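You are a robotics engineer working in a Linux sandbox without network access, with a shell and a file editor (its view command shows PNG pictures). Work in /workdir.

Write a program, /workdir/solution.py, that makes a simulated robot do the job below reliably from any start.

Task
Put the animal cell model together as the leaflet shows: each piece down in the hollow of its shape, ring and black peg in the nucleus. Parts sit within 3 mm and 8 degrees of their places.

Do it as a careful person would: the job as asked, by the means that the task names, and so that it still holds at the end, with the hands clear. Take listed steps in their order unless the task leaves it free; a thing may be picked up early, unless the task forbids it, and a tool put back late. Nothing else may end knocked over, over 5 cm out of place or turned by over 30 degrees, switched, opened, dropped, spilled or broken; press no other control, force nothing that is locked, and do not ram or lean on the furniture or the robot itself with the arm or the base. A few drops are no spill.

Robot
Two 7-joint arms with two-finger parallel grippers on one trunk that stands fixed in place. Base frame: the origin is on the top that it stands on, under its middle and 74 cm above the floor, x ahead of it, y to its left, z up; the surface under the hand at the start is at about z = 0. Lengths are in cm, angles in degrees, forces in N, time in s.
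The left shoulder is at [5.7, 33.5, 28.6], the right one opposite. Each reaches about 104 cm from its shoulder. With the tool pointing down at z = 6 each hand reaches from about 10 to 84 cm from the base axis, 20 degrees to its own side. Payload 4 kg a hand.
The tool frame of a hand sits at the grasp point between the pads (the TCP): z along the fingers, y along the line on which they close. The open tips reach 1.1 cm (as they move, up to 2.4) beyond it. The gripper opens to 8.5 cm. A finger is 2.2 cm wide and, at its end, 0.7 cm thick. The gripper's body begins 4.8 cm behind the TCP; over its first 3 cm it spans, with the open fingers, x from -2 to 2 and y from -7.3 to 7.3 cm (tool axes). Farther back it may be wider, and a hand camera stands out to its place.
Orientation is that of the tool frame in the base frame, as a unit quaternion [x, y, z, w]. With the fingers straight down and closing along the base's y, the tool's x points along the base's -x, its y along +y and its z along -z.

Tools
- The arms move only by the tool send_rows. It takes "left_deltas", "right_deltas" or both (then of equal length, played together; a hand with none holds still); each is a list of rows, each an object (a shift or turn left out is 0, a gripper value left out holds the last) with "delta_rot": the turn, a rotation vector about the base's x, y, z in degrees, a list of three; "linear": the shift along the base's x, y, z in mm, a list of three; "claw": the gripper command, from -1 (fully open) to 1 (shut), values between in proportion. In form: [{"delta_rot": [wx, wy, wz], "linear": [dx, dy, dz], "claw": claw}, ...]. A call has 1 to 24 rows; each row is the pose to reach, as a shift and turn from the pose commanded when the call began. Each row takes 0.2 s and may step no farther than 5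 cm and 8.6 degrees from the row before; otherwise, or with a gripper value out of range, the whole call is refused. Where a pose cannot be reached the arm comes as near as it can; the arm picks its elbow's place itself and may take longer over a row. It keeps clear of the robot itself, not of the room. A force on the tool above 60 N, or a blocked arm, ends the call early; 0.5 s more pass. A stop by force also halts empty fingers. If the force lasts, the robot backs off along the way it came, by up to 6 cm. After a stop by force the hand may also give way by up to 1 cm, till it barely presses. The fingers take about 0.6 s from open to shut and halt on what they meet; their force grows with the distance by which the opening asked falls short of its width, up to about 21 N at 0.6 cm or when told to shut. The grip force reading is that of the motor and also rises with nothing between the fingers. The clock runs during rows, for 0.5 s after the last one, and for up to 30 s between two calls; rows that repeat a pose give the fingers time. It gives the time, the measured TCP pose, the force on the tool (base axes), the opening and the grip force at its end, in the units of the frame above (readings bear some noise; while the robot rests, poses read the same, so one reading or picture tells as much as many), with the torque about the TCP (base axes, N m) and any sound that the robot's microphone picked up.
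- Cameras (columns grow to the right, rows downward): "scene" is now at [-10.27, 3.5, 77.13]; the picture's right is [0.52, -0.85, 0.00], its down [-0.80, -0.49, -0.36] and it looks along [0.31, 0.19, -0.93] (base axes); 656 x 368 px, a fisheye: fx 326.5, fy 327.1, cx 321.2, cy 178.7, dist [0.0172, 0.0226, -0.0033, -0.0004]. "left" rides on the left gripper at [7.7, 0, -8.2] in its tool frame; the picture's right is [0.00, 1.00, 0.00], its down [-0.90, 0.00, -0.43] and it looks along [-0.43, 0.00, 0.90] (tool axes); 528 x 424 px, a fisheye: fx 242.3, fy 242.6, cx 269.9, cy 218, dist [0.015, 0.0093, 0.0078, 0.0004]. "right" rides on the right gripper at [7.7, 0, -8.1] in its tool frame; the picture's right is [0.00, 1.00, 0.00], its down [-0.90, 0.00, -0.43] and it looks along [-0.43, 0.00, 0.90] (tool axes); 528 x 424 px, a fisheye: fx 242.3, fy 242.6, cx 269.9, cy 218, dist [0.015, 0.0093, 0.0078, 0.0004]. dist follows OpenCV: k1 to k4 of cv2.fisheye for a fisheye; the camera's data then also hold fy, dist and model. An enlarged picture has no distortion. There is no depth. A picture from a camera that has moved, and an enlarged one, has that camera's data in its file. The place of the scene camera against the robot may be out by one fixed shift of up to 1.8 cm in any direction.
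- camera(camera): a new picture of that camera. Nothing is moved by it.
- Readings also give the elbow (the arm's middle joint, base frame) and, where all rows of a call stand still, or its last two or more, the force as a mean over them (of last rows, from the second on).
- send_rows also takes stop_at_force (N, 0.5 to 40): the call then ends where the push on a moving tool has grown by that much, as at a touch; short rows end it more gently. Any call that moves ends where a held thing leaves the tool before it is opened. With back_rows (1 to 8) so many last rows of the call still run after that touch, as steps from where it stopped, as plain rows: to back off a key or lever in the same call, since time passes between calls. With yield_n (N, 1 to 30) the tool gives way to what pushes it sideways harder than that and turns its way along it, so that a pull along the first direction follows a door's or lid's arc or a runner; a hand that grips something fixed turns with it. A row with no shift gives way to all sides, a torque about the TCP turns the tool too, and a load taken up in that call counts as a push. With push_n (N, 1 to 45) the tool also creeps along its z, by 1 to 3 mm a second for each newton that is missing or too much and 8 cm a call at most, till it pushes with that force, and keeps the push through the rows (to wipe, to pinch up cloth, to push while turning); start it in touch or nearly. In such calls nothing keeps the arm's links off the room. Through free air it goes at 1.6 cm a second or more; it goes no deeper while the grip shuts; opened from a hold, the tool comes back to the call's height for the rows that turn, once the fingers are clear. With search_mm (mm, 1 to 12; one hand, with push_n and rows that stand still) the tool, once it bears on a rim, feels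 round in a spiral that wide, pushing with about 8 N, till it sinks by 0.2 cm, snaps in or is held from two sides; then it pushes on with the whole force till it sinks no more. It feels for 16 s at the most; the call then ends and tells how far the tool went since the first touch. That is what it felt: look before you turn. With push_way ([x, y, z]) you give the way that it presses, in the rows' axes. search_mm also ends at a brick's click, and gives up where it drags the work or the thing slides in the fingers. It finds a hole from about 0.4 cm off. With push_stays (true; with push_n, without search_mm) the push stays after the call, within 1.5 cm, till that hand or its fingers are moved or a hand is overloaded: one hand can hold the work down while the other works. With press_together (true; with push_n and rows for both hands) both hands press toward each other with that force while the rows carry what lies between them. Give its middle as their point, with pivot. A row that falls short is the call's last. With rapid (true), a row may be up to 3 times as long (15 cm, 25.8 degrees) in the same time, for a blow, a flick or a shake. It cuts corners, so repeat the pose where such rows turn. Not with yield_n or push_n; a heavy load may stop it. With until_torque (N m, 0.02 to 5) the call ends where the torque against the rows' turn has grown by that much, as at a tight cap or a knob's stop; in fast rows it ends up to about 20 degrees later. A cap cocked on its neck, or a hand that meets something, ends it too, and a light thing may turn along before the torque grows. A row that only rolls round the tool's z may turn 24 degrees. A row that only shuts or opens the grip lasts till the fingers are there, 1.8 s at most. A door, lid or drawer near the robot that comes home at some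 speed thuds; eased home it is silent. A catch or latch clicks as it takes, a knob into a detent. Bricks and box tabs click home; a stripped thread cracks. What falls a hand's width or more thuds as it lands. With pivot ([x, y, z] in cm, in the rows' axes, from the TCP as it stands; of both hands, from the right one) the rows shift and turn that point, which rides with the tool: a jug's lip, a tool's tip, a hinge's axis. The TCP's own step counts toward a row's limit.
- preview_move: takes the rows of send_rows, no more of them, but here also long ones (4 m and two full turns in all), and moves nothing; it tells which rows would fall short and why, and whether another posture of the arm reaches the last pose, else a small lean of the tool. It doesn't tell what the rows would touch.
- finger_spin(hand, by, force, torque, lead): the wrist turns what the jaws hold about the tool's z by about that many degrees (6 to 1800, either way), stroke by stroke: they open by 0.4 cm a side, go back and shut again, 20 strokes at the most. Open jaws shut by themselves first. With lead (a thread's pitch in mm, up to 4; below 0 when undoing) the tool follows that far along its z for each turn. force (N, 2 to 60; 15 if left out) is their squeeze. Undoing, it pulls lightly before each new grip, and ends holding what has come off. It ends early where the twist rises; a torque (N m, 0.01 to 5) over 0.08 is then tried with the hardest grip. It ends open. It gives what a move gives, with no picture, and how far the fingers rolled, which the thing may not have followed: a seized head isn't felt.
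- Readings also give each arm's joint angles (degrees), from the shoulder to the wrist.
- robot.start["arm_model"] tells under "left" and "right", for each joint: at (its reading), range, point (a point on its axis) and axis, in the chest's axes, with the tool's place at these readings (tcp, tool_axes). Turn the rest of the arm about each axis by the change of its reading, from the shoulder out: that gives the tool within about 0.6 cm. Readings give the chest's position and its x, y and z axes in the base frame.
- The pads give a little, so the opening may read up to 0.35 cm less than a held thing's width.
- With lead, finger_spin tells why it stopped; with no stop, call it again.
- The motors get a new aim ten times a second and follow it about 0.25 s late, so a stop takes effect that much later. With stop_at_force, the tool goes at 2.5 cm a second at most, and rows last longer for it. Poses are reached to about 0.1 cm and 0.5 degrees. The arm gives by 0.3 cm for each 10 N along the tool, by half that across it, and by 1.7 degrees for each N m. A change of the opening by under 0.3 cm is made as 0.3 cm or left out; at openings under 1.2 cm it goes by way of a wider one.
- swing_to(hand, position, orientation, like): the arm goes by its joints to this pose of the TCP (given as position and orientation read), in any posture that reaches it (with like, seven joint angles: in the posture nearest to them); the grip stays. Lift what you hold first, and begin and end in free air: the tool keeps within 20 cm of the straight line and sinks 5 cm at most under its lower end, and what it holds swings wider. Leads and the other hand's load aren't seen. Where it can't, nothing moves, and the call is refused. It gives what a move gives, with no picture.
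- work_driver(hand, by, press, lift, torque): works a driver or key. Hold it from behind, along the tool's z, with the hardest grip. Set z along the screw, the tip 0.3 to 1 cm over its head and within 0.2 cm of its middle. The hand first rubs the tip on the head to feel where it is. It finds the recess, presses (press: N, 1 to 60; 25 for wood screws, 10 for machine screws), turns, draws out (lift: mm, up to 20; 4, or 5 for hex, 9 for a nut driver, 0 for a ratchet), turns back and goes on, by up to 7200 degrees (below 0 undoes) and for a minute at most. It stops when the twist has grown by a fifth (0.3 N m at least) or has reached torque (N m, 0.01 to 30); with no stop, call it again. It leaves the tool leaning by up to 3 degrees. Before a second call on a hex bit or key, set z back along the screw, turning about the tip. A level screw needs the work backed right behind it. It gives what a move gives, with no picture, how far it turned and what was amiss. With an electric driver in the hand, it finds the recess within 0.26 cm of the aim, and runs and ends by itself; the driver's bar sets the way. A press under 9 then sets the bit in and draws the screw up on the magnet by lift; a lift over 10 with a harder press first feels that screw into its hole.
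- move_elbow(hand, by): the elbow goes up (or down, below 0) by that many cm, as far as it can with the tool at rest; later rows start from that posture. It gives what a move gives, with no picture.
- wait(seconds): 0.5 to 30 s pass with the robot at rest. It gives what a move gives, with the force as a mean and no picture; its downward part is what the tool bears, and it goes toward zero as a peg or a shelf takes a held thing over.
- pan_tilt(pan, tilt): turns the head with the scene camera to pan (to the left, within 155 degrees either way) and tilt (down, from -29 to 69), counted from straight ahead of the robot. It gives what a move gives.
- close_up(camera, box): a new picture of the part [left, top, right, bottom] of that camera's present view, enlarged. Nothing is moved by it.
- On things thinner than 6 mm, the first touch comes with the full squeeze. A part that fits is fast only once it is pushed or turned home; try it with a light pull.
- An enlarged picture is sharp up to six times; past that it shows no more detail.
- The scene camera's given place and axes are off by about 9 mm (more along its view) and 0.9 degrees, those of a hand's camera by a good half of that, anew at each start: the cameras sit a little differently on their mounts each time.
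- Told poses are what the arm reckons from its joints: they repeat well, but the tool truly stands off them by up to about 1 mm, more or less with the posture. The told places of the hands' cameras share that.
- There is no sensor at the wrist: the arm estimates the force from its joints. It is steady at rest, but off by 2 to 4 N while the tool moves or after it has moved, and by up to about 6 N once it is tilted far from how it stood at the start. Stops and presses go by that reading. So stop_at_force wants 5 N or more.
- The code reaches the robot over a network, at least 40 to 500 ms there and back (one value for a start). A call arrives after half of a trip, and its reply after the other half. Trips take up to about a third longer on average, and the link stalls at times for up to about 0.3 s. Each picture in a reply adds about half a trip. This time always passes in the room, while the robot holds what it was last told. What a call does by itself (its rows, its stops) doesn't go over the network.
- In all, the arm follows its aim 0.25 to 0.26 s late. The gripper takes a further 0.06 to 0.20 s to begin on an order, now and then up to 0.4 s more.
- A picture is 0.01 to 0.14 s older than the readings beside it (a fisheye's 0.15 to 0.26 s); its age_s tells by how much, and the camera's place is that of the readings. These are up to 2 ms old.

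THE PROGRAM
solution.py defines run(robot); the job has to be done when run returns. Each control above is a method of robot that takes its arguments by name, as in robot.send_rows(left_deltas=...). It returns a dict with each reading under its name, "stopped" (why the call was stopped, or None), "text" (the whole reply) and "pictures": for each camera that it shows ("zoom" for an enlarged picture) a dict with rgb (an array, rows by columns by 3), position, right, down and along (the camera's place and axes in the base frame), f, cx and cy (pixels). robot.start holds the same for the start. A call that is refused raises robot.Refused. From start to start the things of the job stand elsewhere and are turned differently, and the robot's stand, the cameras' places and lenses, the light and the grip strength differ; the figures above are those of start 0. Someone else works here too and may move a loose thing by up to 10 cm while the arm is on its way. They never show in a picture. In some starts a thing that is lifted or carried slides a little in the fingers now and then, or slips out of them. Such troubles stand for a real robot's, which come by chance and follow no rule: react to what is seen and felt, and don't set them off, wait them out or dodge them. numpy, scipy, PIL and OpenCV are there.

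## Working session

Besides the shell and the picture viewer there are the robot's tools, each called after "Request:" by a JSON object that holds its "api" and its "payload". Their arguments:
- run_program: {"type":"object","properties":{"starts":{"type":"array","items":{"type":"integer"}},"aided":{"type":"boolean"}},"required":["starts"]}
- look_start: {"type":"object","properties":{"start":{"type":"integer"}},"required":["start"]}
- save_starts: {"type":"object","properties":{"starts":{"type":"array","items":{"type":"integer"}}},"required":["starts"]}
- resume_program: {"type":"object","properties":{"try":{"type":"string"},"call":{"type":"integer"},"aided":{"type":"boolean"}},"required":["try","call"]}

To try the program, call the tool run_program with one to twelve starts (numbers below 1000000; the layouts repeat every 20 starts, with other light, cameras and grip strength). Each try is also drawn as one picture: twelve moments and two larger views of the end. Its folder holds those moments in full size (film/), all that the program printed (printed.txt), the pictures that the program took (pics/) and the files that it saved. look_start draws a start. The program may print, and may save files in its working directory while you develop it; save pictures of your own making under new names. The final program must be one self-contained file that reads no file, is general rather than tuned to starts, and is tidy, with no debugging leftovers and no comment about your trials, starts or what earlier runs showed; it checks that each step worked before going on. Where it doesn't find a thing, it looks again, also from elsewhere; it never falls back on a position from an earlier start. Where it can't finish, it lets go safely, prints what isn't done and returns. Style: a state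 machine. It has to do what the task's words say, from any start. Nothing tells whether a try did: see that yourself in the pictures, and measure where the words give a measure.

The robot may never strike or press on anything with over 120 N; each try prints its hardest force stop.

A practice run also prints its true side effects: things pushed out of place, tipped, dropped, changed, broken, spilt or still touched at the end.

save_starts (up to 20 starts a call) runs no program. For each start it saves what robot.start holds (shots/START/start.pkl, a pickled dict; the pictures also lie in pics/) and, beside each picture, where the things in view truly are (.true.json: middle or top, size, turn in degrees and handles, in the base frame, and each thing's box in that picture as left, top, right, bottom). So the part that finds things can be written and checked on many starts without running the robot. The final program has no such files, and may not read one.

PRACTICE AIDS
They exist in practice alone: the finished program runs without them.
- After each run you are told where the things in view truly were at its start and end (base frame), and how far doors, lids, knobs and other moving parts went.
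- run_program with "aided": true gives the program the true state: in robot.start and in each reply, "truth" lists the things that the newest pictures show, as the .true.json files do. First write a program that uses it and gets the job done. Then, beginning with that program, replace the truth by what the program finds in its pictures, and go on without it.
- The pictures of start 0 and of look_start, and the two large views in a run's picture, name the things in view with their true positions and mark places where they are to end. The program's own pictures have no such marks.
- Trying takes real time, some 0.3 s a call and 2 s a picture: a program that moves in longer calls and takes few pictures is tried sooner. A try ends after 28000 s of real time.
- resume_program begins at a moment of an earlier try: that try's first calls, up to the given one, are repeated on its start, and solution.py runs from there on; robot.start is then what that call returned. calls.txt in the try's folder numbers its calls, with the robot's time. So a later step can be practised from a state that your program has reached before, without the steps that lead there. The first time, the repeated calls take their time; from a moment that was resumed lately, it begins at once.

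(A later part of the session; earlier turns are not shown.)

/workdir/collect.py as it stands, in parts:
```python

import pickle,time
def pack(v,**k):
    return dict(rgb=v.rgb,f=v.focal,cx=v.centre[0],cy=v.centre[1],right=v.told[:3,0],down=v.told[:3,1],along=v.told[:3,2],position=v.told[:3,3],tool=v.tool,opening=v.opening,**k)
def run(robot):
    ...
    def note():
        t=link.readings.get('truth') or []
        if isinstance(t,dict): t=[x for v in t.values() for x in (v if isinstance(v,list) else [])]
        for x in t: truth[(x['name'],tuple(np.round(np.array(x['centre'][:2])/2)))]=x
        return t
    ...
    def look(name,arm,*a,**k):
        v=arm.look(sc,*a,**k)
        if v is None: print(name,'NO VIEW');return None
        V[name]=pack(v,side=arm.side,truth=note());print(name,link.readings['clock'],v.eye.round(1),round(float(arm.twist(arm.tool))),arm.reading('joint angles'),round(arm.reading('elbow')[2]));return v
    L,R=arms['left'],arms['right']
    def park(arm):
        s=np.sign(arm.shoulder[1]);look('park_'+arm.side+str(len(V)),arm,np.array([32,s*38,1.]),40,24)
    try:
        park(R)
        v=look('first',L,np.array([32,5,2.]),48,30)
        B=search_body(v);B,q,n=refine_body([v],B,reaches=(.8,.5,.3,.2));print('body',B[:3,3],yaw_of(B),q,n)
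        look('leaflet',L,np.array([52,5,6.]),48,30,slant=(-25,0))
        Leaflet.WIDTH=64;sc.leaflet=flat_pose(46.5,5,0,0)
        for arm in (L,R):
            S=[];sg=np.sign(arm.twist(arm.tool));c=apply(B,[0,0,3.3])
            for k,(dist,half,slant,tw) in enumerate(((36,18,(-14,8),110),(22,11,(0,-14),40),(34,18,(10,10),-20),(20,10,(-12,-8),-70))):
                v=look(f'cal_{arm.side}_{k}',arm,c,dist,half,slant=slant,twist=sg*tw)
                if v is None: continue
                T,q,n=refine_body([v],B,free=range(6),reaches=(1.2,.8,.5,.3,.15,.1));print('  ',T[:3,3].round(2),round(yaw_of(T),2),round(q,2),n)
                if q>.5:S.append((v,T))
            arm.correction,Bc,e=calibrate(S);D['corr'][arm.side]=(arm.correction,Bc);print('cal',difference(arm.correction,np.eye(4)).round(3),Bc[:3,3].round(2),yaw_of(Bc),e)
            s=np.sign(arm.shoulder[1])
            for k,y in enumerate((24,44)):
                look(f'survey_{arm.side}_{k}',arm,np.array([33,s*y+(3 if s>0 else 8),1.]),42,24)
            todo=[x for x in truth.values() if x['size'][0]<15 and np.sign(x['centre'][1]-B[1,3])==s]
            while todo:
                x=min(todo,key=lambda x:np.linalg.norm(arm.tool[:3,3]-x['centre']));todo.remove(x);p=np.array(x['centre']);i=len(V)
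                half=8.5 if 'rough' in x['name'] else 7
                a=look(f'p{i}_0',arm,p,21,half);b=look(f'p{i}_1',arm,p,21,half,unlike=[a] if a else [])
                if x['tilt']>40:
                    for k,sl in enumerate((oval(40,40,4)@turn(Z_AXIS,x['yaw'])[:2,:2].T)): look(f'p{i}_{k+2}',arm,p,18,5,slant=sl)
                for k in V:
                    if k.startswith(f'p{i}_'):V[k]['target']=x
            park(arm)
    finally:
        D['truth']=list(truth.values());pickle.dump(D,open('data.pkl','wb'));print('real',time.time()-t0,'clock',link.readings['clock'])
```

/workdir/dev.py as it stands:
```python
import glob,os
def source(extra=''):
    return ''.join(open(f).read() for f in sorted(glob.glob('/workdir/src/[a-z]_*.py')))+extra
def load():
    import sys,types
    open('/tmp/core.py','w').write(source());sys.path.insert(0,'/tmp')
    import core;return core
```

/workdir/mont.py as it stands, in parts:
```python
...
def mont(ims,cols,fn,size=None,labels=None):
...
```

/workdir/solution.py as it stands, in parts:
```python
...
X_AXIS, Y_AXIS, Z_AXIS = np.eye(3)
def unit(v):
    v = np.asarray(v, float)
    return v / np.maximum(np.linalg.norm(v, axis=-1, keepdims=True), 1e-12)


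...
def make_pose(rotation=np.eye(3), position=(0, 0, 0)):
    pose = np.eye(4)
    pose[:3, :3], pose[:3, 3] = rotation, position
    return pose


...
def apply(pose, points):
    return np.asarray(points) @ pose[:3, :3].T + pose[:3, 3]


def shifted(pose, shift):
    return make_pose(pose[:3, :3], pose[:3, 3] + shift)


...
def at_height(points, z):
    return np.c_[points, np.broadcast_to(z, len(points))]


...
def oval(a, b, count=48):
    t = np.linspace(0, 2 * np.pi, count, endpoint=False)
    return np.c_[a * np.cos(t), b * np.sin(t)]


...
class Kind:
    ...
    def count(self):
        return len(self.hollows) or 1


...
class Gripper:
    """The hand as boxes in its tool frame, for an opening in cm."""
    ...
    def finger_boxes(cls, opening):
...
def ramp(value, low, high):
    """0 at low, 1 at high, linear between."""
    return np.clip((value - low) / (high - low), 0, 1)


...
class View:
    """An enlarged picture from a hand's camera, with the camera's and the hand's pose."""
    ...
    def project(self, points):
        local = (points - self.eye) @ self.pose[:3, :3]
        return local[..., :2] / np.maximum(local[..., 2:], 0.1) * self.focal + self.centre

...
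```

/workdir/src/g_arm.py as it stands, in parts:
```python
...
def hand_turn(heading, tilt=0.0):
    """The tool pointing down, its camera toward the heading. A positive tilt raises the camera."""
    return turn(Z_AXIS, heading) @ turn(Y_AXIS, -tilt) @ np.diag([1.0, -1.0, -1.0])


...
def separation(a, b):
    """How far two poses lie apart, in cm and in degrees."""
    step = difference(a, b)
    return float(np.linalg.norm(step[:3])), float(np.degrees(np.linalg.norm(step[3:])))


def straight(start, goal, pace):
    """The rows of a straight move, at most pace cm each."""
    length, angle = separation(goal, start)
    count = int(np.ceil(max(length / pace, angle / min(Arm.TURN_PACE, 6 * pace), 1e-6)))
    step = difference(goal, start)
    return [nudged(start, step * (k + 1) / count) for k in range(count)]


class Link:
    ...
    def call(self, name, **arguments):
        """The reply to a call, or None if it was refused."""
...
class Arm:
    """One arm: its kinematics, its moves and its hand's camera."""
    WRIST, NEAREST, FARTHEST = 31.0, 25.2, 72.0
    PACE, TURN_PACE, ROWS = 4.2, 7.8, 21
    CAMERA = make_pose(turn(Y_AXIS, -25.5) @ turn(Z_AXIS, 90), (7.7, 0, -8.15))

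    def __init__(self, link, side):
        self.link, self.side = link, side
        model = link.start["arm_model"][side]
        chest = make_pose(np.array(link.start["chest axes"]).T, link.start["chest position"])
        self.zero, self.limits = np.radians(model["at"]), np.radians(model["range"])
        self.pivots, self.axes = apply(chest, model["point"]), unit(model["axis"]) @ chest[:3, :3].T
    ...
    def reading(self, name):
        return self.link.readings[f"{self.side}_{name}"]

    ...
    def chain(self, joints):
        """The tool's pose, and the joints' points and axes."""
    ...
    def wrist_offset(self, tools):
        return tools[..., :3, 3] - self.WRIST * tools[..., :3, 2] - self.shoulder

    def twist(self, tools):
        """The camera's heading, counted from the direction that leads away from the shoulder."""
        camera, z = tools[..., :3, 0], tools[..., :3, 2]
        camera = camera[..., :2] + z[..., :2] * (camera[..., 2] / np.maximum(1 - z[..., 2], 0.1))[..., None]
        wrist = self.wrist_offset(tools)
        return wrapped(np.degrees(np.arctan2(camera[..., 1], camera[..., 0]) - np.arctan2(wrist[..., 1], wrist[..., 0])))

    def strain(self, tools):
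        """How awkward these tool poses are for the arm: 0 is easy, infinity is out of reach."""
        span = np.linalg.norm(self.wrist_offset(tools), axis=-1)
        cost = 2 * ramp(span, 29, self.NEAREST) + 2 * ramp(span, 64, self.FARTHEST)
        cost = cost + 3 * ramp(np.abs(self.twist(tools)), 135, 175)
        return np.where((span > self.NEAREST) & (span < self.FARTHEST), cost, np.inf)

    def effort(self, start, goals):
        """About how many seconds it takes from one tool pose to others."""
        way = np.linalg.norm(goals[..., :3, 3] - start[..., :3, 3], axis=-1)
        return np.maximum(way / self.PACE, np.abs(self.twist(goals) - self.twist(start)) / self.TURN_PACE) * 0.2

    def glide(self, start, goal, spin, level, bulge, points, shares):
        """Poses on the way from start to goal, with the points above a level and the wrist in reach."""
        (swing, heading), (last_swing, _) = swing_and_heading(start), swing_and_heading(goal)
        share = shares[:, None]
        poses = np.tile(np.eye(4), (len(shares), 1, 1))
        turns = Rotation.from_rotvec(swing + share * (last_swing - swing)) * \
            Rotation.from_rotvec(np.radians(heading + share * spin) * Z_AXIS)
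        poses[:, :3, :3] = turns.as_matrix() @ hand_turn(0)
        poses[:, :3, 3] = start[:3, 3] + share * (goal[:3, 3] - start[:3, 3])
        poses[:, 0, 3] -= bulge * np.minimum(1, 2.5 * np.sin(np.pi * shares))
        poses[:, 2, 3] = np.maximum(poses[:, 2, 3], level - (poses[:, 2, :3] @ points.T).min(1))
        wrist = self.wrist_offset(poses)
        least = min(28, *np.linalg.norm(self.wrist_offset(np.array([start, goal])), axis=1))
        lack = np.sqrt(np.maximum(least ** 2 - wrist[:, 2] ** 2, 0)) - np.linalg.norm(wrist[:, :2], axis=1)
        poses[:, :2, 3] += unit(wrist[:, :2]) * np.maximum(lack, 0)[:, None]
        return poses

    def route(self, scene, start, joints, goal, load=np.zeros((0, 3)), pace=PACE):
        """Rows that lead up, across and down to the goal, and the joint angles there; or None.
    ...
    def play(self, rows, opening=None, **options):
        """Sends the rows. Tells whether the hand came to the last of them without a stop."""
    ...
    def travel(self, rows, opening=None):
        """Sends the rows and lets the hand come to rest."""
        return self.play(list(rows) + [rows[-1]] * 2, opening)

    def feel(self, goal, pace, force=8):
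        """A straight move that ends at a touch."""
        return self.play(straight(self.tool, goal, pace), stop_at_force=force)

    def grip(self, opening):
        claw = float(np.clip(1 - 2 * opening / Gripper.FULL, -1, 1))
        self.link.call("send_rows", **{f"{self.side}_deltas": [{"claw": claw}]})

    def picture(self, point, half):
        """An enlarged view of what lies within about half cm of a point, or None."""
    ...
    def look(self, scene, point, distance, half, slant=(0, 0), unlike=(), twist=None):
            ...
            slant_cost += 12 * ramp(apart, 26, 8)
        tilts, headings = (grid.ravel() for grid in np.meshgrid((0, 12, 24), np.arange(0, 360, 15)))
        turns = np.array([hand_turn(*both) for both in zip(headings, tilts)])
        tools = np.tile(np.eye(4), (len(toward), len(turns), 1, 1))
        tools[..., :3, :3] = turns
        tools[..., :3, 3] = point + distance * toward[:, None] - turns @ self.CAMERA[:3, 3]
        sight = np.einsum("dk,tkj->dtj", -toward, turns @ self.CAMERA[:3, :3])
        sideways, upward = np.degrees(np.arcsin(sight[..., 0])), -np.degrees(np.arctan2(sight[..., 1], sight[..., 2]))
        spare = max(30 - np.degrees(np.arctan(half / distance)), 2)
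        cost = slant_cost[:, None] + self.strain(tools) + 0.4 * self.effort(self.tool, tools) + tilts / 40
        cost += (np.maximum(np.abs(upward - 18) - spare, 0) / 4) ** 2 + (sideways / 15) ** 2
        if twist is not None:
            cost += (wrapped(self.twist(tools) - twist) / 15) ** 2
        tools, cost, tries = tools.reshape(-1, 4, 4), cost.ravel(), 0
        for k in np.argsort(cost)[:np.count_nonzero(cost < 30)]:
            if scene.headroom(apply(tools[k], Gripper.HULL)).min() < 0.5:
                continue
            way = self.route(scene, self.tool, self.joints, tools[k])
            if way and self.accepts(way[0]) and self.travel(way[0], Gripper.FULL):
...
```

View /workdir/v/a.png

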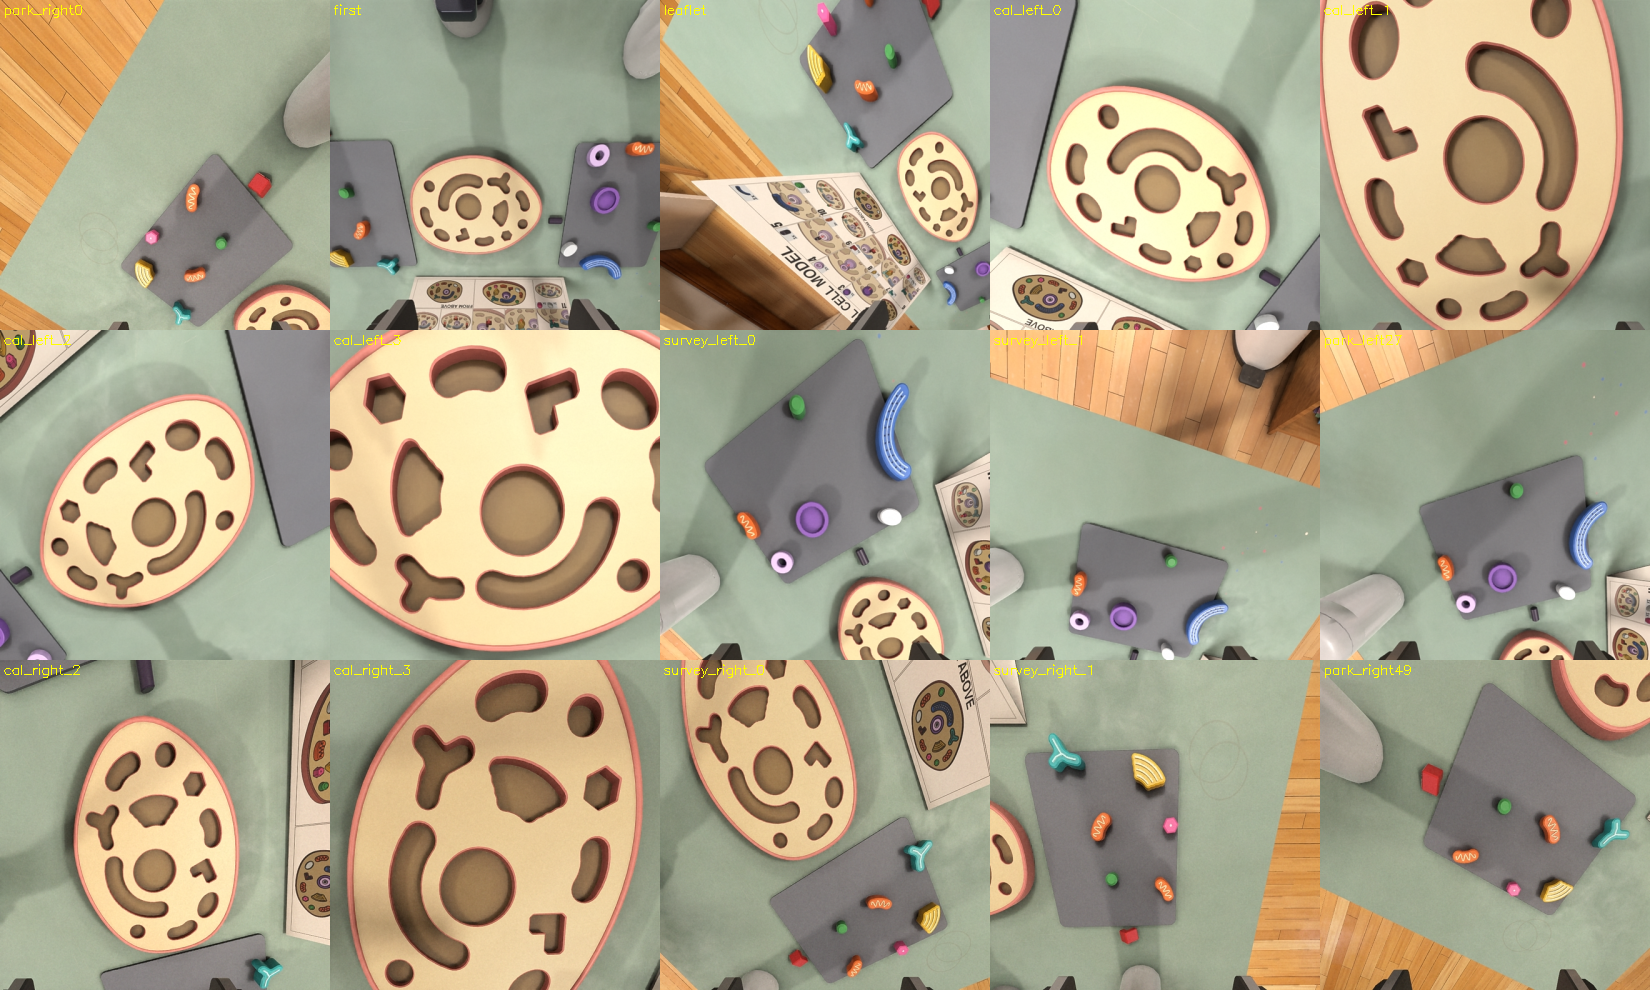

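```bash
cd /workdir && python3 - <<'EOF'
s=open('src/g_arm.py').read()
s=s.replace('''    WRIST, NEAREST, FARTHEST = 31.0, 25.2, 72.0
''','''    WRIST, UPPER_ARM, NEAREST, FARTHEST = 31.0, 42.1, 25.2, 72.0
    HOME = np.radians([-20, 15, 0, 80, 0, 85, 0])
''')
s=s.replace('''        span = np.linalg.norm(self.wrist_offset(tools), axis=-1)
        cost = 2 * ramp(span, 29, self.NEAREST) + 2 * ramp(span, 64, self.FARTHEST)
        cost = cost + 3 * ramp(np.abs(self.twist(tools)), 135, 175)
        return np.where((span > self.NEAREST) & (span < self.FARTHEST), cost, np.inf)
''','''        wrist = self.wrist_offset(tools)
        span, from_above = np.linalg.norm(wrist, axis=-1), np.linalg.norm(wrist - self.UPPER_ARM * Z_AXIS, axis=-1)
        cost = 2 * ramp(span, 29, self.NEAREST) + 2 * ramp(span, 64, self.FARTHEST) + 2 * ramp(from_above, 41, 36)
        cost = cost + 3 * ramp(np.abs(self.twist(tools)), 135, 175)
        return np.where((span > self.NEAREST) & (span < self.FARTHEST) & (from_above > 36), cost, np.inf)
''')
s=s.replace('''        wrist = self.wrist_offset(poses)
        least = min(28, *np.linalg.norm(self.wrist_offset(np.array([start, goal])), axis=1))
        lack = np.sqrt(np.maximum(least ** 2 - wrist[:, 2] ** 2, 0)) - np.linalg.norm(wrist[:, :2], axis=1)
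        poses[:, :2, 3] += unit(wrist[:, :2]) * np.maximum(lack, 0)[:, None]
        return poses
''','''        for height, radius in ((0, 28), (self.UPPER_ARM, 39)):
            wrist = self.wrist_offset(np.array([start, goal, *poses])) - height * Z_AXIS
            radius, wrist = min(radius, *np.linalg.norm(wrist[:2], axis=1)), wrist[2:]
            lack = np.sqrt(np.maximum(radius ** 2 - wrist[:, 2] ** 2, 0)) - np.linalg.norm(wrist[:, :2], axis=1)
            poses[:, :2, 3] += unit(wrist[:, :2]) * np.maximum(lack, 0)[:, None]
        return poses
''')
s=s.replace('''    def feel(self''','''    def go_home(self, scene):
        """Brings the hand high and to its own side, with the elbow up. Tells whether it is there."""
        homes = [np.r_[self.HOME[:6], np.radians(roll)] for roll in range(-135, 136, 15)]
        homes = sorted(((self.chain(joints)[0], joints) for joints in homes), key=lambda home: self.effort(self.tool, home[0]))
        for tool, joints in homes:
            way = self.route(scene, self.tool, self.joints, tool)
            if way and self.play(way[0]):
                break
        else:
            tool, joints = homes[0]
            self.play(straight(self.tool, shifted(self.tool, (0, 0, max(tool[2, 3] - self.tool[2, 3], 0))), self.PACE))
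        if np.abs(self.joints - joints).max() > np.radians(20):
            self.link.call("swing_to", hand=self.side, position=tool[:3, 3].tolist(),
                           orientation=Rotation.from_matrix(tool[:3, :3]).as_quat().tolist(),
                           like=np.degrees(joints).tolist())
        return separation(self.tool, tool)[0] < 3

    def raise_elbow(self):
        """Undoes the sideways drift of the elbow, with the tool at rest."""
        _, pivots, _ = self.chain(self.joints)
        axis = unit(pivots[5] - pivots[1])
        out = pivots[3] - pivots[1] - axis * ((pivots[3] - pivots[1]) @ axis)
        sag = np.linalg.norm(out) * np.linalg.norm(axis[:2]) - out[2]
        if sag > 1.0:
            self.link.call("move_elbow", hand=self.side, by=float(sag))

    def feel(self''')
s=s.replace("np.abs(upward - 18)","np.abs(upward - 14)").replace("spare = max(30 -","spare = max(28 -")
open('src/g_arm.py','w').write(s)

s=open('collect.py').read()
s=s.replace("""        s=np.sign(arm.shoulder[1]);look('park_'+arm.side+str(len(V)),arm,np.array([32,s*38,1.]),40,24)""","""        c0=link.readings['clock'];ok=arm.go_home(sc);print('home',ok,round(link.readings['clock']-c0,1),arm.reading('joint angles'),link.readings['text'][:100].replace('\\n',' '))""")
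s=s.replace("park(R)\n","park(R);park(L)\n")
s=s.replace("np.array([32,5,2.]),48,30)","np.array([32,5,2.]),46,24,slant=(8,0))").replace("np.array([52,5,6.]),48,30,slant=(-25,0))","np.array([54,5,6.]),46,26,slant=(-22,0))")
s=s.replace("""            for k,y in enumerate((24,44)):
                look(f'survey_{arm.side}_{k}',arm,np.array([33,s*y+(3 if s>0 else 8),1.]),42,24)
""","""            for k,y in enumerate((25,45)):
                c=np.array([33,B[1,3]+s*(y-4),1.]);look(f'survey_{arm.side}_{k}',arm,c,38,22,slant=(12,0))
                for j,dx in enumerate((-11,11)):V[f'tile_{arm.side}_{k}_{j}']=pack(arm.picture(c+(dx,0,0),14),side=arm.side,truth=note())
""")
s=s.replace("""                a=look(f'p{i}_0'""","""                c0=link.readings['clock'];j0=arm.reading('joint angles');arm.raise_elbow()
                if link.readings['clock']>c0:print('elbow',j0,arm.reading('joint angles'),link.readings['clock']-c0)
                a=look(f'p{i}_0'""")
s=s.replace("""    finally:""","""        if GRIPPER:
            def goto(arm,T):
                w=arm.route(sc,arm.tool,arm.joints,T);print('goto',bool(w) and arm.travel(w[0]))
            goto(L,make_pose(hand_turn(-90),(32,16,20)))
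            goto(R,make_pose(hand_turn(90,70),(32,-16,17)))
            def shot(n,half,dz):
                V[n]=pack(R.picture(L.tool[:3,3]+(0,0,dz),half),side='right',other=L.tool,other_opening=L.opening)
            shot('g0',16,8);shot('g1',8,3);L.grip(3);shot('g2',8,3);shot('g3',4,0)
            goto(L,make_pose(hand_turn(0),(32,16,20)));shot('g4',16,8);shot('g5',8,3);L.grip(8.5);shot('g6',8,3)
            V['post']=pack(R.picture(np.array([0,0,20.]),25),side='right')
            park(R);park(L)
    finally:""")
s=s.replace("import pickle,time","import pickle,time\nGRIPPER=True")
open('collect.py','w').write(s)
import dev;open('solution.py','w').write(dev.source(s))
EOF
```

```text
(no output)
```

Request:
{"api": "run_program", "payload": {"starts": [13,16], "aided": true}}

```text
start 13: the program ran to its end; ended at 184 s after 161 calls; force stops 0; side effects: none; picture: runs/007_start13/film.png
truly, at the start (base frame, cm): model nucleus middle [29.4, 17.8, 1.8], turned -163.0 degrees; rough reticulum middle [43.5, 30.5, 1.9], turned -34.0 degrees; smooth reticulum middle [41.6, -31.9, 1.9], turned -109.0 degrees; golgi body middle [44.6, -40.4, 1.8], turned 151.0 degrees; model mitochondrion middle [14.5, 39.3, 1.7], turned -50.0 degrees; model mitochondrion middle [41.7, -22.6, 1.7], turned 150.0 degrees; model mitochondrion middle [23.8, -42.5, 1.9], turned 170.0 degrees; model lysosome middle [28.4, 27.4, 1.9], turned -4.0 degrees; model lysosome middle [25.6, -34.5, 1.9], turned -93.0 degrees; model peroxisome middle [34.5, -43.5, 1.9], turned -5.0 degrees; model vacuole middle [20.1, 23.5, 1.9], turned 126.0 degrees; model centrosome middle [17.3, -43.1, 1.9], turned -96.0 degrees; chromatin ring middle [27.4, 33.7, 1.6],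 turned 80.0 degrees; model nucleolus middle [20.8, 16.0, 2.2], turned -122.0 degrees; cell model body middle [30.6, -2.6, 1.7], turned -92.0 degrees; leaflet middle [57.5, -3.0, 13.3], turned -90.0 degrees
truly, at the end (base frame, cm): model nucleus middle [29.4, 17.8, 1.8], turned -163.0 degrees; rough reticulum middle [43.5, 30.5, 1.9], turned -34.0 degrees; smooth reticulum middle [41.6, -31.9, 1.9], turned -109.0 degrees; golgi body middle [44.6, -40.4, 1.8], turned 151.0 degrees; model mitochondrion middle [14.5, 39.3, 1.7], turned -50.0 degrees; model mitochondrion middle [41.7, -22.6, 1.7], turned 150.0 degrees; model mitochondrion middle [23.8, -42.5, 1.9], turned 170.0 degrees; model lysosome middle [28.4, 27.4, 1.9], turned -4.0 degrees; model lysosome middle [25.6, -34.5, 1.9], turned -93.0 degrees; model peroxisome middle [34.5, -43.5, 1.9], turned -5.0 degrees; model vacuole middle [20.1, 23.5, 1.9], turned 126.0 degrees; model centrosome middle [17.3, -43.1, 1.9], turned -96.0 degrees; chromatin ring middle [27.4, 33.7, 1.6], turned 80.0 degrees; model nucleolus middle [20.8, 16.0, 2.2], turned -122.0 degrees; cell model body middle [30.6, -2.6, 1.7], turned -92.0 degrees; parts board middle [30.1, -34.7, 0.3], turned -93.0 degrees
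 [36.4  3.4 36.3] -24 [54.1, 14.6, 0.4, 94.3, 0.1, 71.4, -23.8] 69
   [30.74 -2.94 -0.3 ] -91.85 0.72 402
cal_right_3 101.5 [30.4 -2.5 23.4] -68 [83.6, 18.4, 19.3, 123.9, 8.8, 33.8, -72.5] 68
   [30.74 -2.93 -0.17] -92.3 0.89 423
cal [-0.387  0.296 -0.145  0.006  0.004 -0.008] [ 3.063e+01 -2.610e+00  1.000e-02] -91.76863349479031 0.040055085923325726
survey_right_0 105.6 [ 41.3 -23.5  38.4] -122 [65.2, 18.3, 45.5, 94.8, -1.9, 76.3, -110.3] 68
survey_right_1 109.0 [ 36.8 -43.8  39.2] -132 [41.8, 18.0, 59.6, 97.4, -4.8, 79.0, -116.6] 68
elbow [41.8, 18.0, 59.6, 97.4, -4.8, 79.0, -116.6] [29.5, 14.5, 41.5, 97.0, 0.6, 78.7, -123.6] 2.299999999999997
p36_0 113.7 [ 45.1 -40.4  23.1] -105 [19.9, 25.7, 27.4, 109.0, -15.3, 48.8, -89.7] 66
p36_1 115.9 [ 40.2 -46.7  21.6] -110 [12.7, 25.5, 31.5, 114.4, -18.6, 45.2, -90.6] 66
p38_0 118.2 [ 40.8 -34.2  23.1] -128 [31.4, 24.1, 31.4, 112.7, -16.8, 47.7, -110.7] 67
p38_1 121.3 [ 40.3 -23.9  21.6] -115 [61.8, 32.0, 31.1, 117.1, 10.1, 43.1, -116.4] 64
elbow [61.8, 32.0, 31.1, 117.1, 10.1, 43.1, -116.4] [53.3, 30.3, 19.1, 116.8, 18.5, 44.6, -125.3] 1.5
p40_0 125.1 [ 42.1 -22.3  23.1] -103 [32.8, 21.9, 6.7, 112.8, -3.5, 45.4, -99.1] 68
p40_1 127.6 [ 40.4 -30.4  21.4] -120 [27.1, 23.0, 15.3, 115.9, -8.9, 42.1, -111.1] 67
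p42_0 130.0 [ 27.3 -32.1  23.1] -139 [51.4, 21.0, 22.9, 131.2, 12.8, 46.7, -143.9] 68
p42_1 132.7 [ 27.9 -42.4  21.6] -134 [22.7, 19.6, 30.3, 129.9, -0.6, 40.8, -127.8] 68
p44_0 135.0 [ 34.9 -43.7  23.2] -127 [12.3, 18.5, 26.3, 120.0, -11.5, 43.8, -113.8] 68
p44_1 137.1 [ 29.9 -49.9  21.6] -114 [0.9, 16.9, 27.7, 126.9, -12.9, 38.6, -99.1] 69
p46_0 139.6 [ 25.7 -40.4  23. ] -134 [38.1, 20.6, 31.0, 134.2, 12.0, 43.9, -137.1] 68
p46_1 142.3 [ 25.9 -50.5  21.7] -130 [7.2, 22.2, 35.6, 126.7, -4.1, 41.4, -119.9] 67
p48_0 144.6 [ 20.3 -43.3  23. ] -146 [25.1, 21.4, 37.1, 134.6, 4.5, 46.6, -141.7] 68
p48_1 147.5 [ 12.4 -49.7  21.6] -148 [-7.6, 18.7, 49.2, 136.2, -9.4, 40.7, -131.1] 68
home True 5.6 [-18.8, 15.0, 1.9, 80.0, -0.7, 85.1, -89.3] clock: 153.1 left_position: [45.67, 47.26, 35.51] left_orientation: [0.574, 0.819, 0.0, -0.002] left
goto True
goto True
goto True
home True 4.1 [-32.6, 16.4, -17.4, 79.0, 4.7, 85.7, 40.5] clock: 180.1 left_position: [32.04, 16.06, 19.99] left_orientation: [1.0, -0.001, 0.002, 0.0] left_f
home True 3.8 [-14.3, 14.8, 8.0, 80.4, -2.3, 84.9, -87.8] clock: 183.9 left_position: [45.63, 47.29, 35.45] left_orientation: [0.573, 0.82, -0.002, 0.001] lef
real 129.44440627098083 clock 183.9

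start 16: the program ran to its end; ended at 250 s after 189 calls; force stops 0; side effects: none; picture: runs/007_start16/film.png
truly, at the start (base frame, cm): model nucleus middle [38.7, 31.9, 1.8], turned 97.0 degrees; rough reticulum middle [50.4, 40.0, 1.8], turned 107.0 degrees; smooth reticulum middle [40.3, -24.2, 1.9], turned 64.0 degrees; golgi body middle [50.0, -34.4, 1.8], turned -5.0 degrees; model mitochondrion middle [40.4, 39.6, 1.9], turned 107.0 degrees; model mitochondrion middle [33.3, -10.2, 1.1], turned -180.0 degrees; model mitochondrion middle [28.9, -29.5, 1.9], turned -104.0 degrees; model lysosome middle [40.4, 48.7, 1.9], turned -63.0 degrees; model lysosome middle [30.9, -21.0, 1.9], turned 77.0 degrees; model peroxisome middle [51.0, -28.6, 1.3], turned 12.0 degrees; model vacuole middle [34.6, 38.7, 1.9], turned 14.0 degrees; model centrosome middle [24.3, -37.3, 1.3], turned 32.0 degrees; chromatin ring middle [29.8, 28.3, 1.6], turned 104.0 degrees; model nucleolus middle [21.3, 45.8, 2.2], turned 82.0 degrees; cell model body middle [34.9, 7.0, 1.7], turned -90.0 degrees; parts board middle [35.0, -23.5, 0.3], turned -90.0 degrees
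truly, at the end (base frame, cm): model nucleus middle [38.7, 31.9, 1.8], turned 97.0 degrees; rough reticulum middle [50.4, 40.0, 1.8], turned 107.0 degrees; smooth reticulum middle [40.3, -24.2, 1.9], turned 64.0 degrees; golgi body middle [50.0, -34.4, 1.8], turned -5.0 degrees; model mitochondrion middle [40.4, 39.6, 1.9], turned 107.0 degrees; model mitochondrion middle [33.3, -10.2, 1.1], turned -180.0 degrees; model mitochondrion middle [28.9, -29.5, 1.9], turned -104.0 degrees; model lysosome middle [40.4, 48.7, 1.9], turned -63.0 degrees; model lysosome middle [30.9, -21.0, 1.9], turned 77.0 degrees; model peroxisome middle [51.0, -28.6, 1.3], turned 12.0 degrees; model vacuole middle [34.6, 38.7, 1.9], turned 14.0 degrees; model centrosome middle [24.3, -37.3, 1.3], turned 32.0 degrees; chromatin ring middle [29.8, 28.3, 1.6], turned 104.0 degrees; model nucleolus middle [21.3, 45.8, 2.2], turned 82.0 degrees; cell model body middle [34.9, 7.0, 1.7], turned -90.0 degrees; parts board middle [35.0, 37.5, 0.3], turned -90.0 degrees
 36.5, 121.3, -19.2, 42.1, -114.8] 68
p38_0 149.2 [ 31.6 -20.7  23.1] -134 [68.8, 22.5, 32.5, 120.7, -3.4, 47.7, -125.2] 67
p38_1 152.8 [ 24.  -16.9  21.5] -122 [97.9, 22.1, 27.0, 136.2, 19.7, 36.7, -134.1] 68
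p40_0 156.2 [33.6 -9.5 22.4] -97 [63.1, 20.4, 14.3, 117.5, -7.2, 43.1, -89.3] 68
p40_1 159.5 [ 35.6 -17.4  20.8] -115 [57.0, 22.0, 22.5, 120.1, -12.7, 40.1, -101.4] 68
p40_2 164.1 [ 27.7 -12.6  18. ] -130 [70.5, 24.0, 20.2, 125.1, -14.7, 33.1, -114.6] 67
p40_3 167.0 [ 32.6 -17.8  17.4] -118 [57.7, 24.0, 19.7, 126.8, -15.2, 31.3, -101.6] 67
p40_4 171.0 [41.1 -9.5 17.5] -57 [43.2, 27.4, 2.5, 117.9, -2.5, 34.9, -54.0] 66
p40_5 175.5 [33.9 -2.1 17.4] 16 [30.3, 26.8, -18.2, 122.3, 15.1, 32.9, 0.5] 66
p46_0 179.7 [ 28.5 -30.1  23. ] 134 [-66.6, 43.7, -81.2, 126.8, 39.4, 56.5, 81.6] 59
p46_1 182.8 [ 30.3 -22.5  21.7] 124 [-41.0, 37.9, -75.2, 125.1, 47.0, 54.3, 72.7] 62
elbow [-41.0, 37.9, -75.2, 125.1, 47.0, 54.3, 72.7] [-17.5, 19.5, -34.8, 125.7, 17.4, 39.2, 105.8] 3.0999999999999943
p48_0 189.0 [ 50.2 -29.   22.5] 94 [-17.7, 31.6, -19.5, 99.2, 12.8, 51.5, 83.0] 64
p48_1 192.5 [ 55.5 -35.4  21. ] 135 [-30.0, 56.2, -31.8, 68.0, 7.4, 75.8, 124.5] 52
elbow [-30.0, 56.2, -31.8, 68.0, 7.4, 75.8, 124.5] [-22.4, 52.9, -14.6, 68.6, -6.2, 75.6, 134.1] 2.3000000000000114
p50_0 197.5 [ 49.6 -35.   23.1] 130 [-15.4, 33.6, -8.5, 92.1, 5.3, 54.8, 125.1] 64
p50_1 200.9 [ 51.1 -27.   21.6] 92 [-1.8, 31.4, 0.4, 99.0, -0.4, 49.7, 92.4] 65
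p52_0 204.8 [ 24.8 -39.6  22.3] 131 [-58.8, 19.1, -4.0, 136.1, -25.0, 43.1, 151.1] 68
p52_1 208.4 [ 28.8 -31.8  21. ] 137 [-28.3, 20.4, -14.2, 128.3, -5.5, 40.5, 138.9] 68
p52_2 211.8 [ 30.4 -33.6  17.7] 108 [-18.2, 17.8, -0.3, 136.7, 0.3, 25.4, 107.8] 69
p52_3 215.3 [ 23.5 -35.1  19.3] 147 [-37.7, 20.0, -13.3, 135.7, -3.9, 34.9, 148.0] 68
p52_4 218.3 [ 22.1 -40.1  19.2] 148 [-50.4, 19.7, -8.7, 135.7, -6.7, 35.0, 152.6] 68
p52_5 221.1 [ 24.  -40.4  19.3] 136 [-50.9, 19.1, -6.2, 136.1, -11.0, 33.7, 144.7] 68
home True 3.5 [-22.7, 15.1, -3.6, 79.9, 0.8, 85.2, 74.0] clock: 224.6 left_position: [45.73, 47.36, 35.55] left_orientation: [0.462, 0.887, 0.0, 0.001] left_
goto True
goto False
goto True
home True 2.4 [-22.8, 15.3, -3.6, 79.7, 0.7, 85.2, 74.2] clock: 245.8 left_position: [32.01, 15.96, 20.01] left_orientation: [1.0, 0.0, -0.002, 0.002] left_f
home True 4.2 [-16.9, 15.0, 4.2, 79.9, -0.9, 85.3, -89.1] clock: 250.0 left_position: [45.64, 47.39, 35.58] left_orientation: [0.572, 0.82, 0.0, -0.002] left_
real 160.18881011009216 clock 250.0
```

```bash
cd /workdir; cat runs/007_start13/printed.txt | cut -c1-150; tail -3 runs/008_start16/printed.txt; grep -c "NO VIEW" runs/008_start16/printed.txt;  grep  "elbow\|home\|^cal " runs/008_start16/printed.txt
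```

```text
home True 10.7 [-19.5, 14.8, 0.7, 80.2, -0.2, 84.7, 90.4] clock: 10.7 left_position: [54.29, 2.98, 31.12] left_orientation: [-0.001, 1.0, 0.0, 0.0] le
home True 3.1 [-23.1, 15.1, -3.9, 79.9, 0.9, 85.0, 134.0] clock: 13.8 left_position: [45.64, 47.34, 35.56] left_orientation: [-0.539, 0.842, -0.001, 0
first 17.3 [32.8  5.  47.8] -120 [13.9, 18.3, -24.1, 73.2, -3.6, 94.8, 112.6] 69
body [30.57530366 -2.64294199  0.        ] -92.17463432760316 0.34050179211469533 190
leaflet 19.8 [42.1  5.1 50.3] -107 [18.3, 24.3, -18.6, 55.5, 7.6, 101.3, 101.4] 67
cal_left_0 22.7 [24.  -1.4 38.6] -113 [29.6, 17.3, -30.0, 88.7, 8.9, 76.3, 104.4] 69
   [30.62 -2.74 -0.36] -92.43 0.71 396
cal_left_1 26.4 [30.5 -7.9 24.5] -36 [43.8, 24.4, -13.2, 104.9, 7.1, 51.3, 29.6] 67
   [30.81 -2.64 -0.35] -92.52 0.84 424
cal_left_2 29.8 [38.5 -0.4 36.2] 19 [47.3, 13.1, -1.7, 96.3, 0.5, 70.5, -19.1] 70
   [30.77 -2.55 -0.42] -91.93 0.62 345
cal_left_3 32.6 [30.3 -2.5 23.1] 71 [89.4, 23.8, 24.4, 115.7, 2.5, 37.7, -69.2] 67
   [30.8  -2.43 -0.32] -92.48 0.87 419
cal [ 0.181  0.141 -0.363 -0.003 -0.001 -0.002] [ 3.068e+01 -2.590e+00  3.000e-02] -92.33420745036378 0.04591251982284579
survey_left_0 36.8 [36.4 18.3 39.1] 132 [79.3, 17.8, 50.7, 95.0, -3.6, 79.0, -118.3] 69
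survey_left_1 40.4 [38.9 42.5 38.6] 134 [43.1, 24.1, 64.5, 93.8, -10.9, 81.0, -112.3] 67
elbow [43.1, 24.1, 64.5, 93.8, -10.9, 81.0, -112.3] [24.8, 17.4, 34.9, 93.3, -0.2, 79.5, -125.3] 2.6000000000000014
p12_0 45.5 [42.4 32.7 23. ] 117 [27.1, 23.4, 21.1, 111.6, -11.1, 46.9, -105.0] 67
p12_1 48.6 [41.9 22.7 21.6] 102 [58.0, 29.3, 22.8, 120.0, 21.2, 37.9, -115.2] 65
p14_0 51.2 [29.7 17.8 23. ] 134 [57.0, 16.3, 16.0, 122.3, -6.8, 42.3, -126.6] 69
p14_1 54.3 [24.6 11.5 21.5] 123 [87.1, 25.7, 12.2, 125.7, 22.4, 43.6, -138.8] 66
p16_0 56.6 [22.3 13.6 23.3] 131 [79.7, 17.1, 10.5, 125.8, 8.5, 45.3, -135.9] 69
p16_1 59.1 [25.9 22.1 21.9] 121 [59.1, 9.7, 15.2, 135.1, -4.1, 35.6, -115.9] 70
p18_0 61.5 [21.5 21.1 23. ] 134 [84.3, 17.6, 12.5, 136.2, 20.1, 44.6, -148.3] 69
p18_1 64.8 [25.2 29.8 21.5] 149 [50.8, 18.0, 27.7, 132.1, -2.3, 41.8, -141.7] 69
p20_0 66.9 [28.5 27.5 23.2] 139 [54.1, 17.0, 24.5, 127.6, 2.2, 45.0, -136.7] 69
p20_1 69.6 [26.9 19.6 21.6] 136 [73.6, 26.0, 17.5, 125.8, 14.1, 46.7, -142.9] 66
p22_0 71.9 [28.9 31.4 22.7] 128 [58.8, 21.0, 26.3, 133.4, 16.2, 42.2, -136.4] 68
p22_1 74.6 [29.4 41.5 21.3] 116 [20.0, 13.0, 28.7, 133.4, -11.2, 35.5, -102.9] 70
p24_0 77.7 [17.2 39.4 22.8] 161 [30.0, 21.9, 44.0, 136.9, -4.3, 48.5, -146.8] 67
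p24_1 81.0 [ 9.4 45.7 21.3] 167 [-16.1, 30.6, 57.6, 135.8, -18.5, 50.4, -135.4] 65
home True 6.6 [-17.8, 15.0, 2.8, 80.0, -0.5, 85.1, -89.4] clock: 87.6 left_position: [45.67, 47.26, 35.53] left_orientation: [0.574, 0.819, 0.0, -0.00
cal_right_0 91.6 [21.8  2.3 37.9] 110 [27.8, 17.8, -36.3, 91.0, 10.6, 74.5, 99.1] 69
   [30.71 -2.35 -0.27] -92.45 0.77 430
cal_right_1 95.8 [32.3 -2.9 25.4] 37 [21.2, 13.4, -19.3, 126.2, -5.4, 31.6, 39.9] 70
   [30.97 -2.59 -0.15] -92.21 0.85 420
cal_right_2 98.7 [36.4  3.4 36.3] -24 [54.1, 14.6, 0.4, 94.3, 0.1, 71.4, -23.8] 69
   [30.74 -2.94 -0.3 ] -91.85 0.72 402
cal_right_3 101.5 [30.4 -2.5 23.4] -68 [83.6, 18.4, 19.3, 123.9, 8.8, 33.8, -72.5] 68
   [30.74 -2.93 -0.17] -92.3 0.89 423
cal [-0.387  0.296 -0.145  0.006  0.004 -0.008] [ 3.063e+01 -2.610e+00  1.000e-02] -91.76863349479031 0.040055085923325726
survey_right_0 105.6 [ 41.3 -23.5  38.4] -122 [65.2, 18.3, 45.5, 94.8, -1.9, 76.3, -110.3] 68
survey_right_1 109.0 [ 36.8 -43.8  39.2] -132 [41.8, 18.0, 59.6, 97.4, -4.8, 79.0, -116.6] 68
elbow [41.8, 18.0, 59.6, 97.4, -4.8, 79.0, -116.6] [29.5, 14.5, 41.5, 97.0, 0.6, 78.7, -123.6] 2.299999999999997
p36_0 113.7 [ 45.1 -40.4  23.1] -105 [19.9, 25.7, 27.4, 109.0, -15.3, 48.8, -89.7] 66
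p36_1 115.9 [ 40.2 -46.7  21.6] -110 [12.7, 25.5, 31.5, 114.4, -18.6, 45.2, -90.6] 66
p38_0 118.2 [ 40.8 -34.2  23.1] -128 [31.4, 24.1, 31.4, 112.7, -16.8, 47.7, -110.7] 67
p38_1 121.3 [ 40.3 -23.9  21.6] -115 [61.8, 32.0, 31.1, 117.1, 10.1, 43.1, -116.4] 64
elbow [61.8, 32.0, 31.1, 117.1, 10.1, 43.1, -116.4] [53.3, 30.3, 19.1, 116.8, 18.5, 44.6, -125.3] 1.5
p40_0 125.1 [ 42.1 -22.3  23.1] -103 [32.8, 21.9, 6.7, 112.8, -3.5, 45.4, -99.1] 68
p40_1 127.6 [ 40.4 -30.4  21.4] -120 [27.1, 23.0, 15.3, 115.9, -8.9, 42.1, -111.1] 67
p42_0 130.0 [ 27.3 -32.1  23.1] -139 [51.4, 21.0, 22.9, 131.2, 12.8, 46.7, -143.9] 68
p42_1 132.7 [ 27.9 -42.4  21.6] -134 [22.7, 19.6, 30.3, 129.9, -0.6, 40.8, -127.8] 68
p44_0 135.0 [ 34.9 -43.7  23.2] -127 [12.3, 18.5, 26.3, 120.0, -11.5, 43.8, -113.8] 68
p44_1 137.1 [ 29.9 -49.9  21.6] -114 [0.9, 16.9, 27.7, 126.9, -12.9, 38.6, -99.1] 69
p46_0 139.6 [ 25.7 -40.4  23. ] -134 [38.1, 20.6, 31.0, 134.2, 12.0, 43.9, -137.1] 68
p46_1 142.3 [ 25.9 -50.5  21.7] -130 [7.2, 22.2, 35.6, 126.7, -4.1, 41.4, -119.9] 67
p48_0 144.6 [ 20.3 -43.3  23. ] -146 [25.1, 21.4, 37.1, 134.6, 4.5, 46.6, -141.7] 68
p48_1 147.5 [ 12.4 -49.7  21.6] -148 [-7.6, 18.7, 49.2, 136.2, -9.4, 40.7, -131.1] 68
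home True 5.6 [-18.8, 15.0, 1.9, 80.0, -0.7, 85.1, -89.3] clock: 153.1 left_position: [45.67, 47.26, 35.51] left_orientation: [0.574, 0.819, 0.0, -0.0
goto True
goto True
goto True
home True 4.1 [-32.6, 16.4, -17.4, 79.0, 4.7, 85.7, 40.5] clock: 180.1 left_position: [32.04, 16.06, 19.99] left_orientation: [1.0, -0.001, 0.002, 0.0
home True 3.8 [-14.3, 14.8, 8.0, 80.4, -2.3, 84.9, -87.8] clock: 183.9 left_position: [45.63, 47.29, 35.45] left_orientation: [0.573, 0.82, -0.002, 0.
real 129.44440627098083 clock 183.9tail: cannot open 'runs/008_start16/printed.txt' for reading: No such file or directory
grep: runs/008_start16/printed.txt: No such file or directory
grep: runs/008_start16/printed.txt: No such file or directory
```

```bash
cd /workdir && sed -i 's/^GRIPPER=True/GRIPPER=False/' collect.py && python3 -c "
import dev;open('solution.py','w').write(dev.source(open('collect.py').read()))"; cat > t_grip.py <<'EOF'
import dev;dev.load();from core import *
import pickle;from mont import *
D=pickle.load(open('runs/007_start13/data.pkl','rb'));V=D['views'];F=D['corr']['right'][0];ims=[]
for k in ['g0','g1','g2','g3','g4','g5','g6','post']:
    p=V[k];v=View(p,F,p['tool'],8.5);im=cv2.resize((255*(v.rgb/255.)**.6).astype(np.uint8),None,fx=1,fy=1)
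    if k!='post':
        for lo,hi in np.vstack([Gripper.finger_boxes(p['other_opening']),Gripper.PALM_BOXES]):
            c=np.array([[x,y,z] for x in(lo[0],hi[0]) for y in(lo[1],hi[1]) for z in(lo[2],hi[2])]);u=v.project(apply(p['other'],c))
            for i in range(8):
                for j in range(i):
                    if bin(i^j).count('1')==1:cv2.line(im,tuple((u[i]*16).astype(int)),tuple((u[j]*16).astype(int)),(255,0,0),1,cv2.LINE_AA,4)
    else:
        for z in (0,5,10,20,30,40):cv2.polylines(im,[v.project(at_height(oval(5.5,5.5),z)).astype(np.int32)],True,(255,0,0))
    ims.append(im)
mont(ims,4,'v/a.png',(480,480))
EOF
python3 t_grip.py
```

```text
(no output)
```

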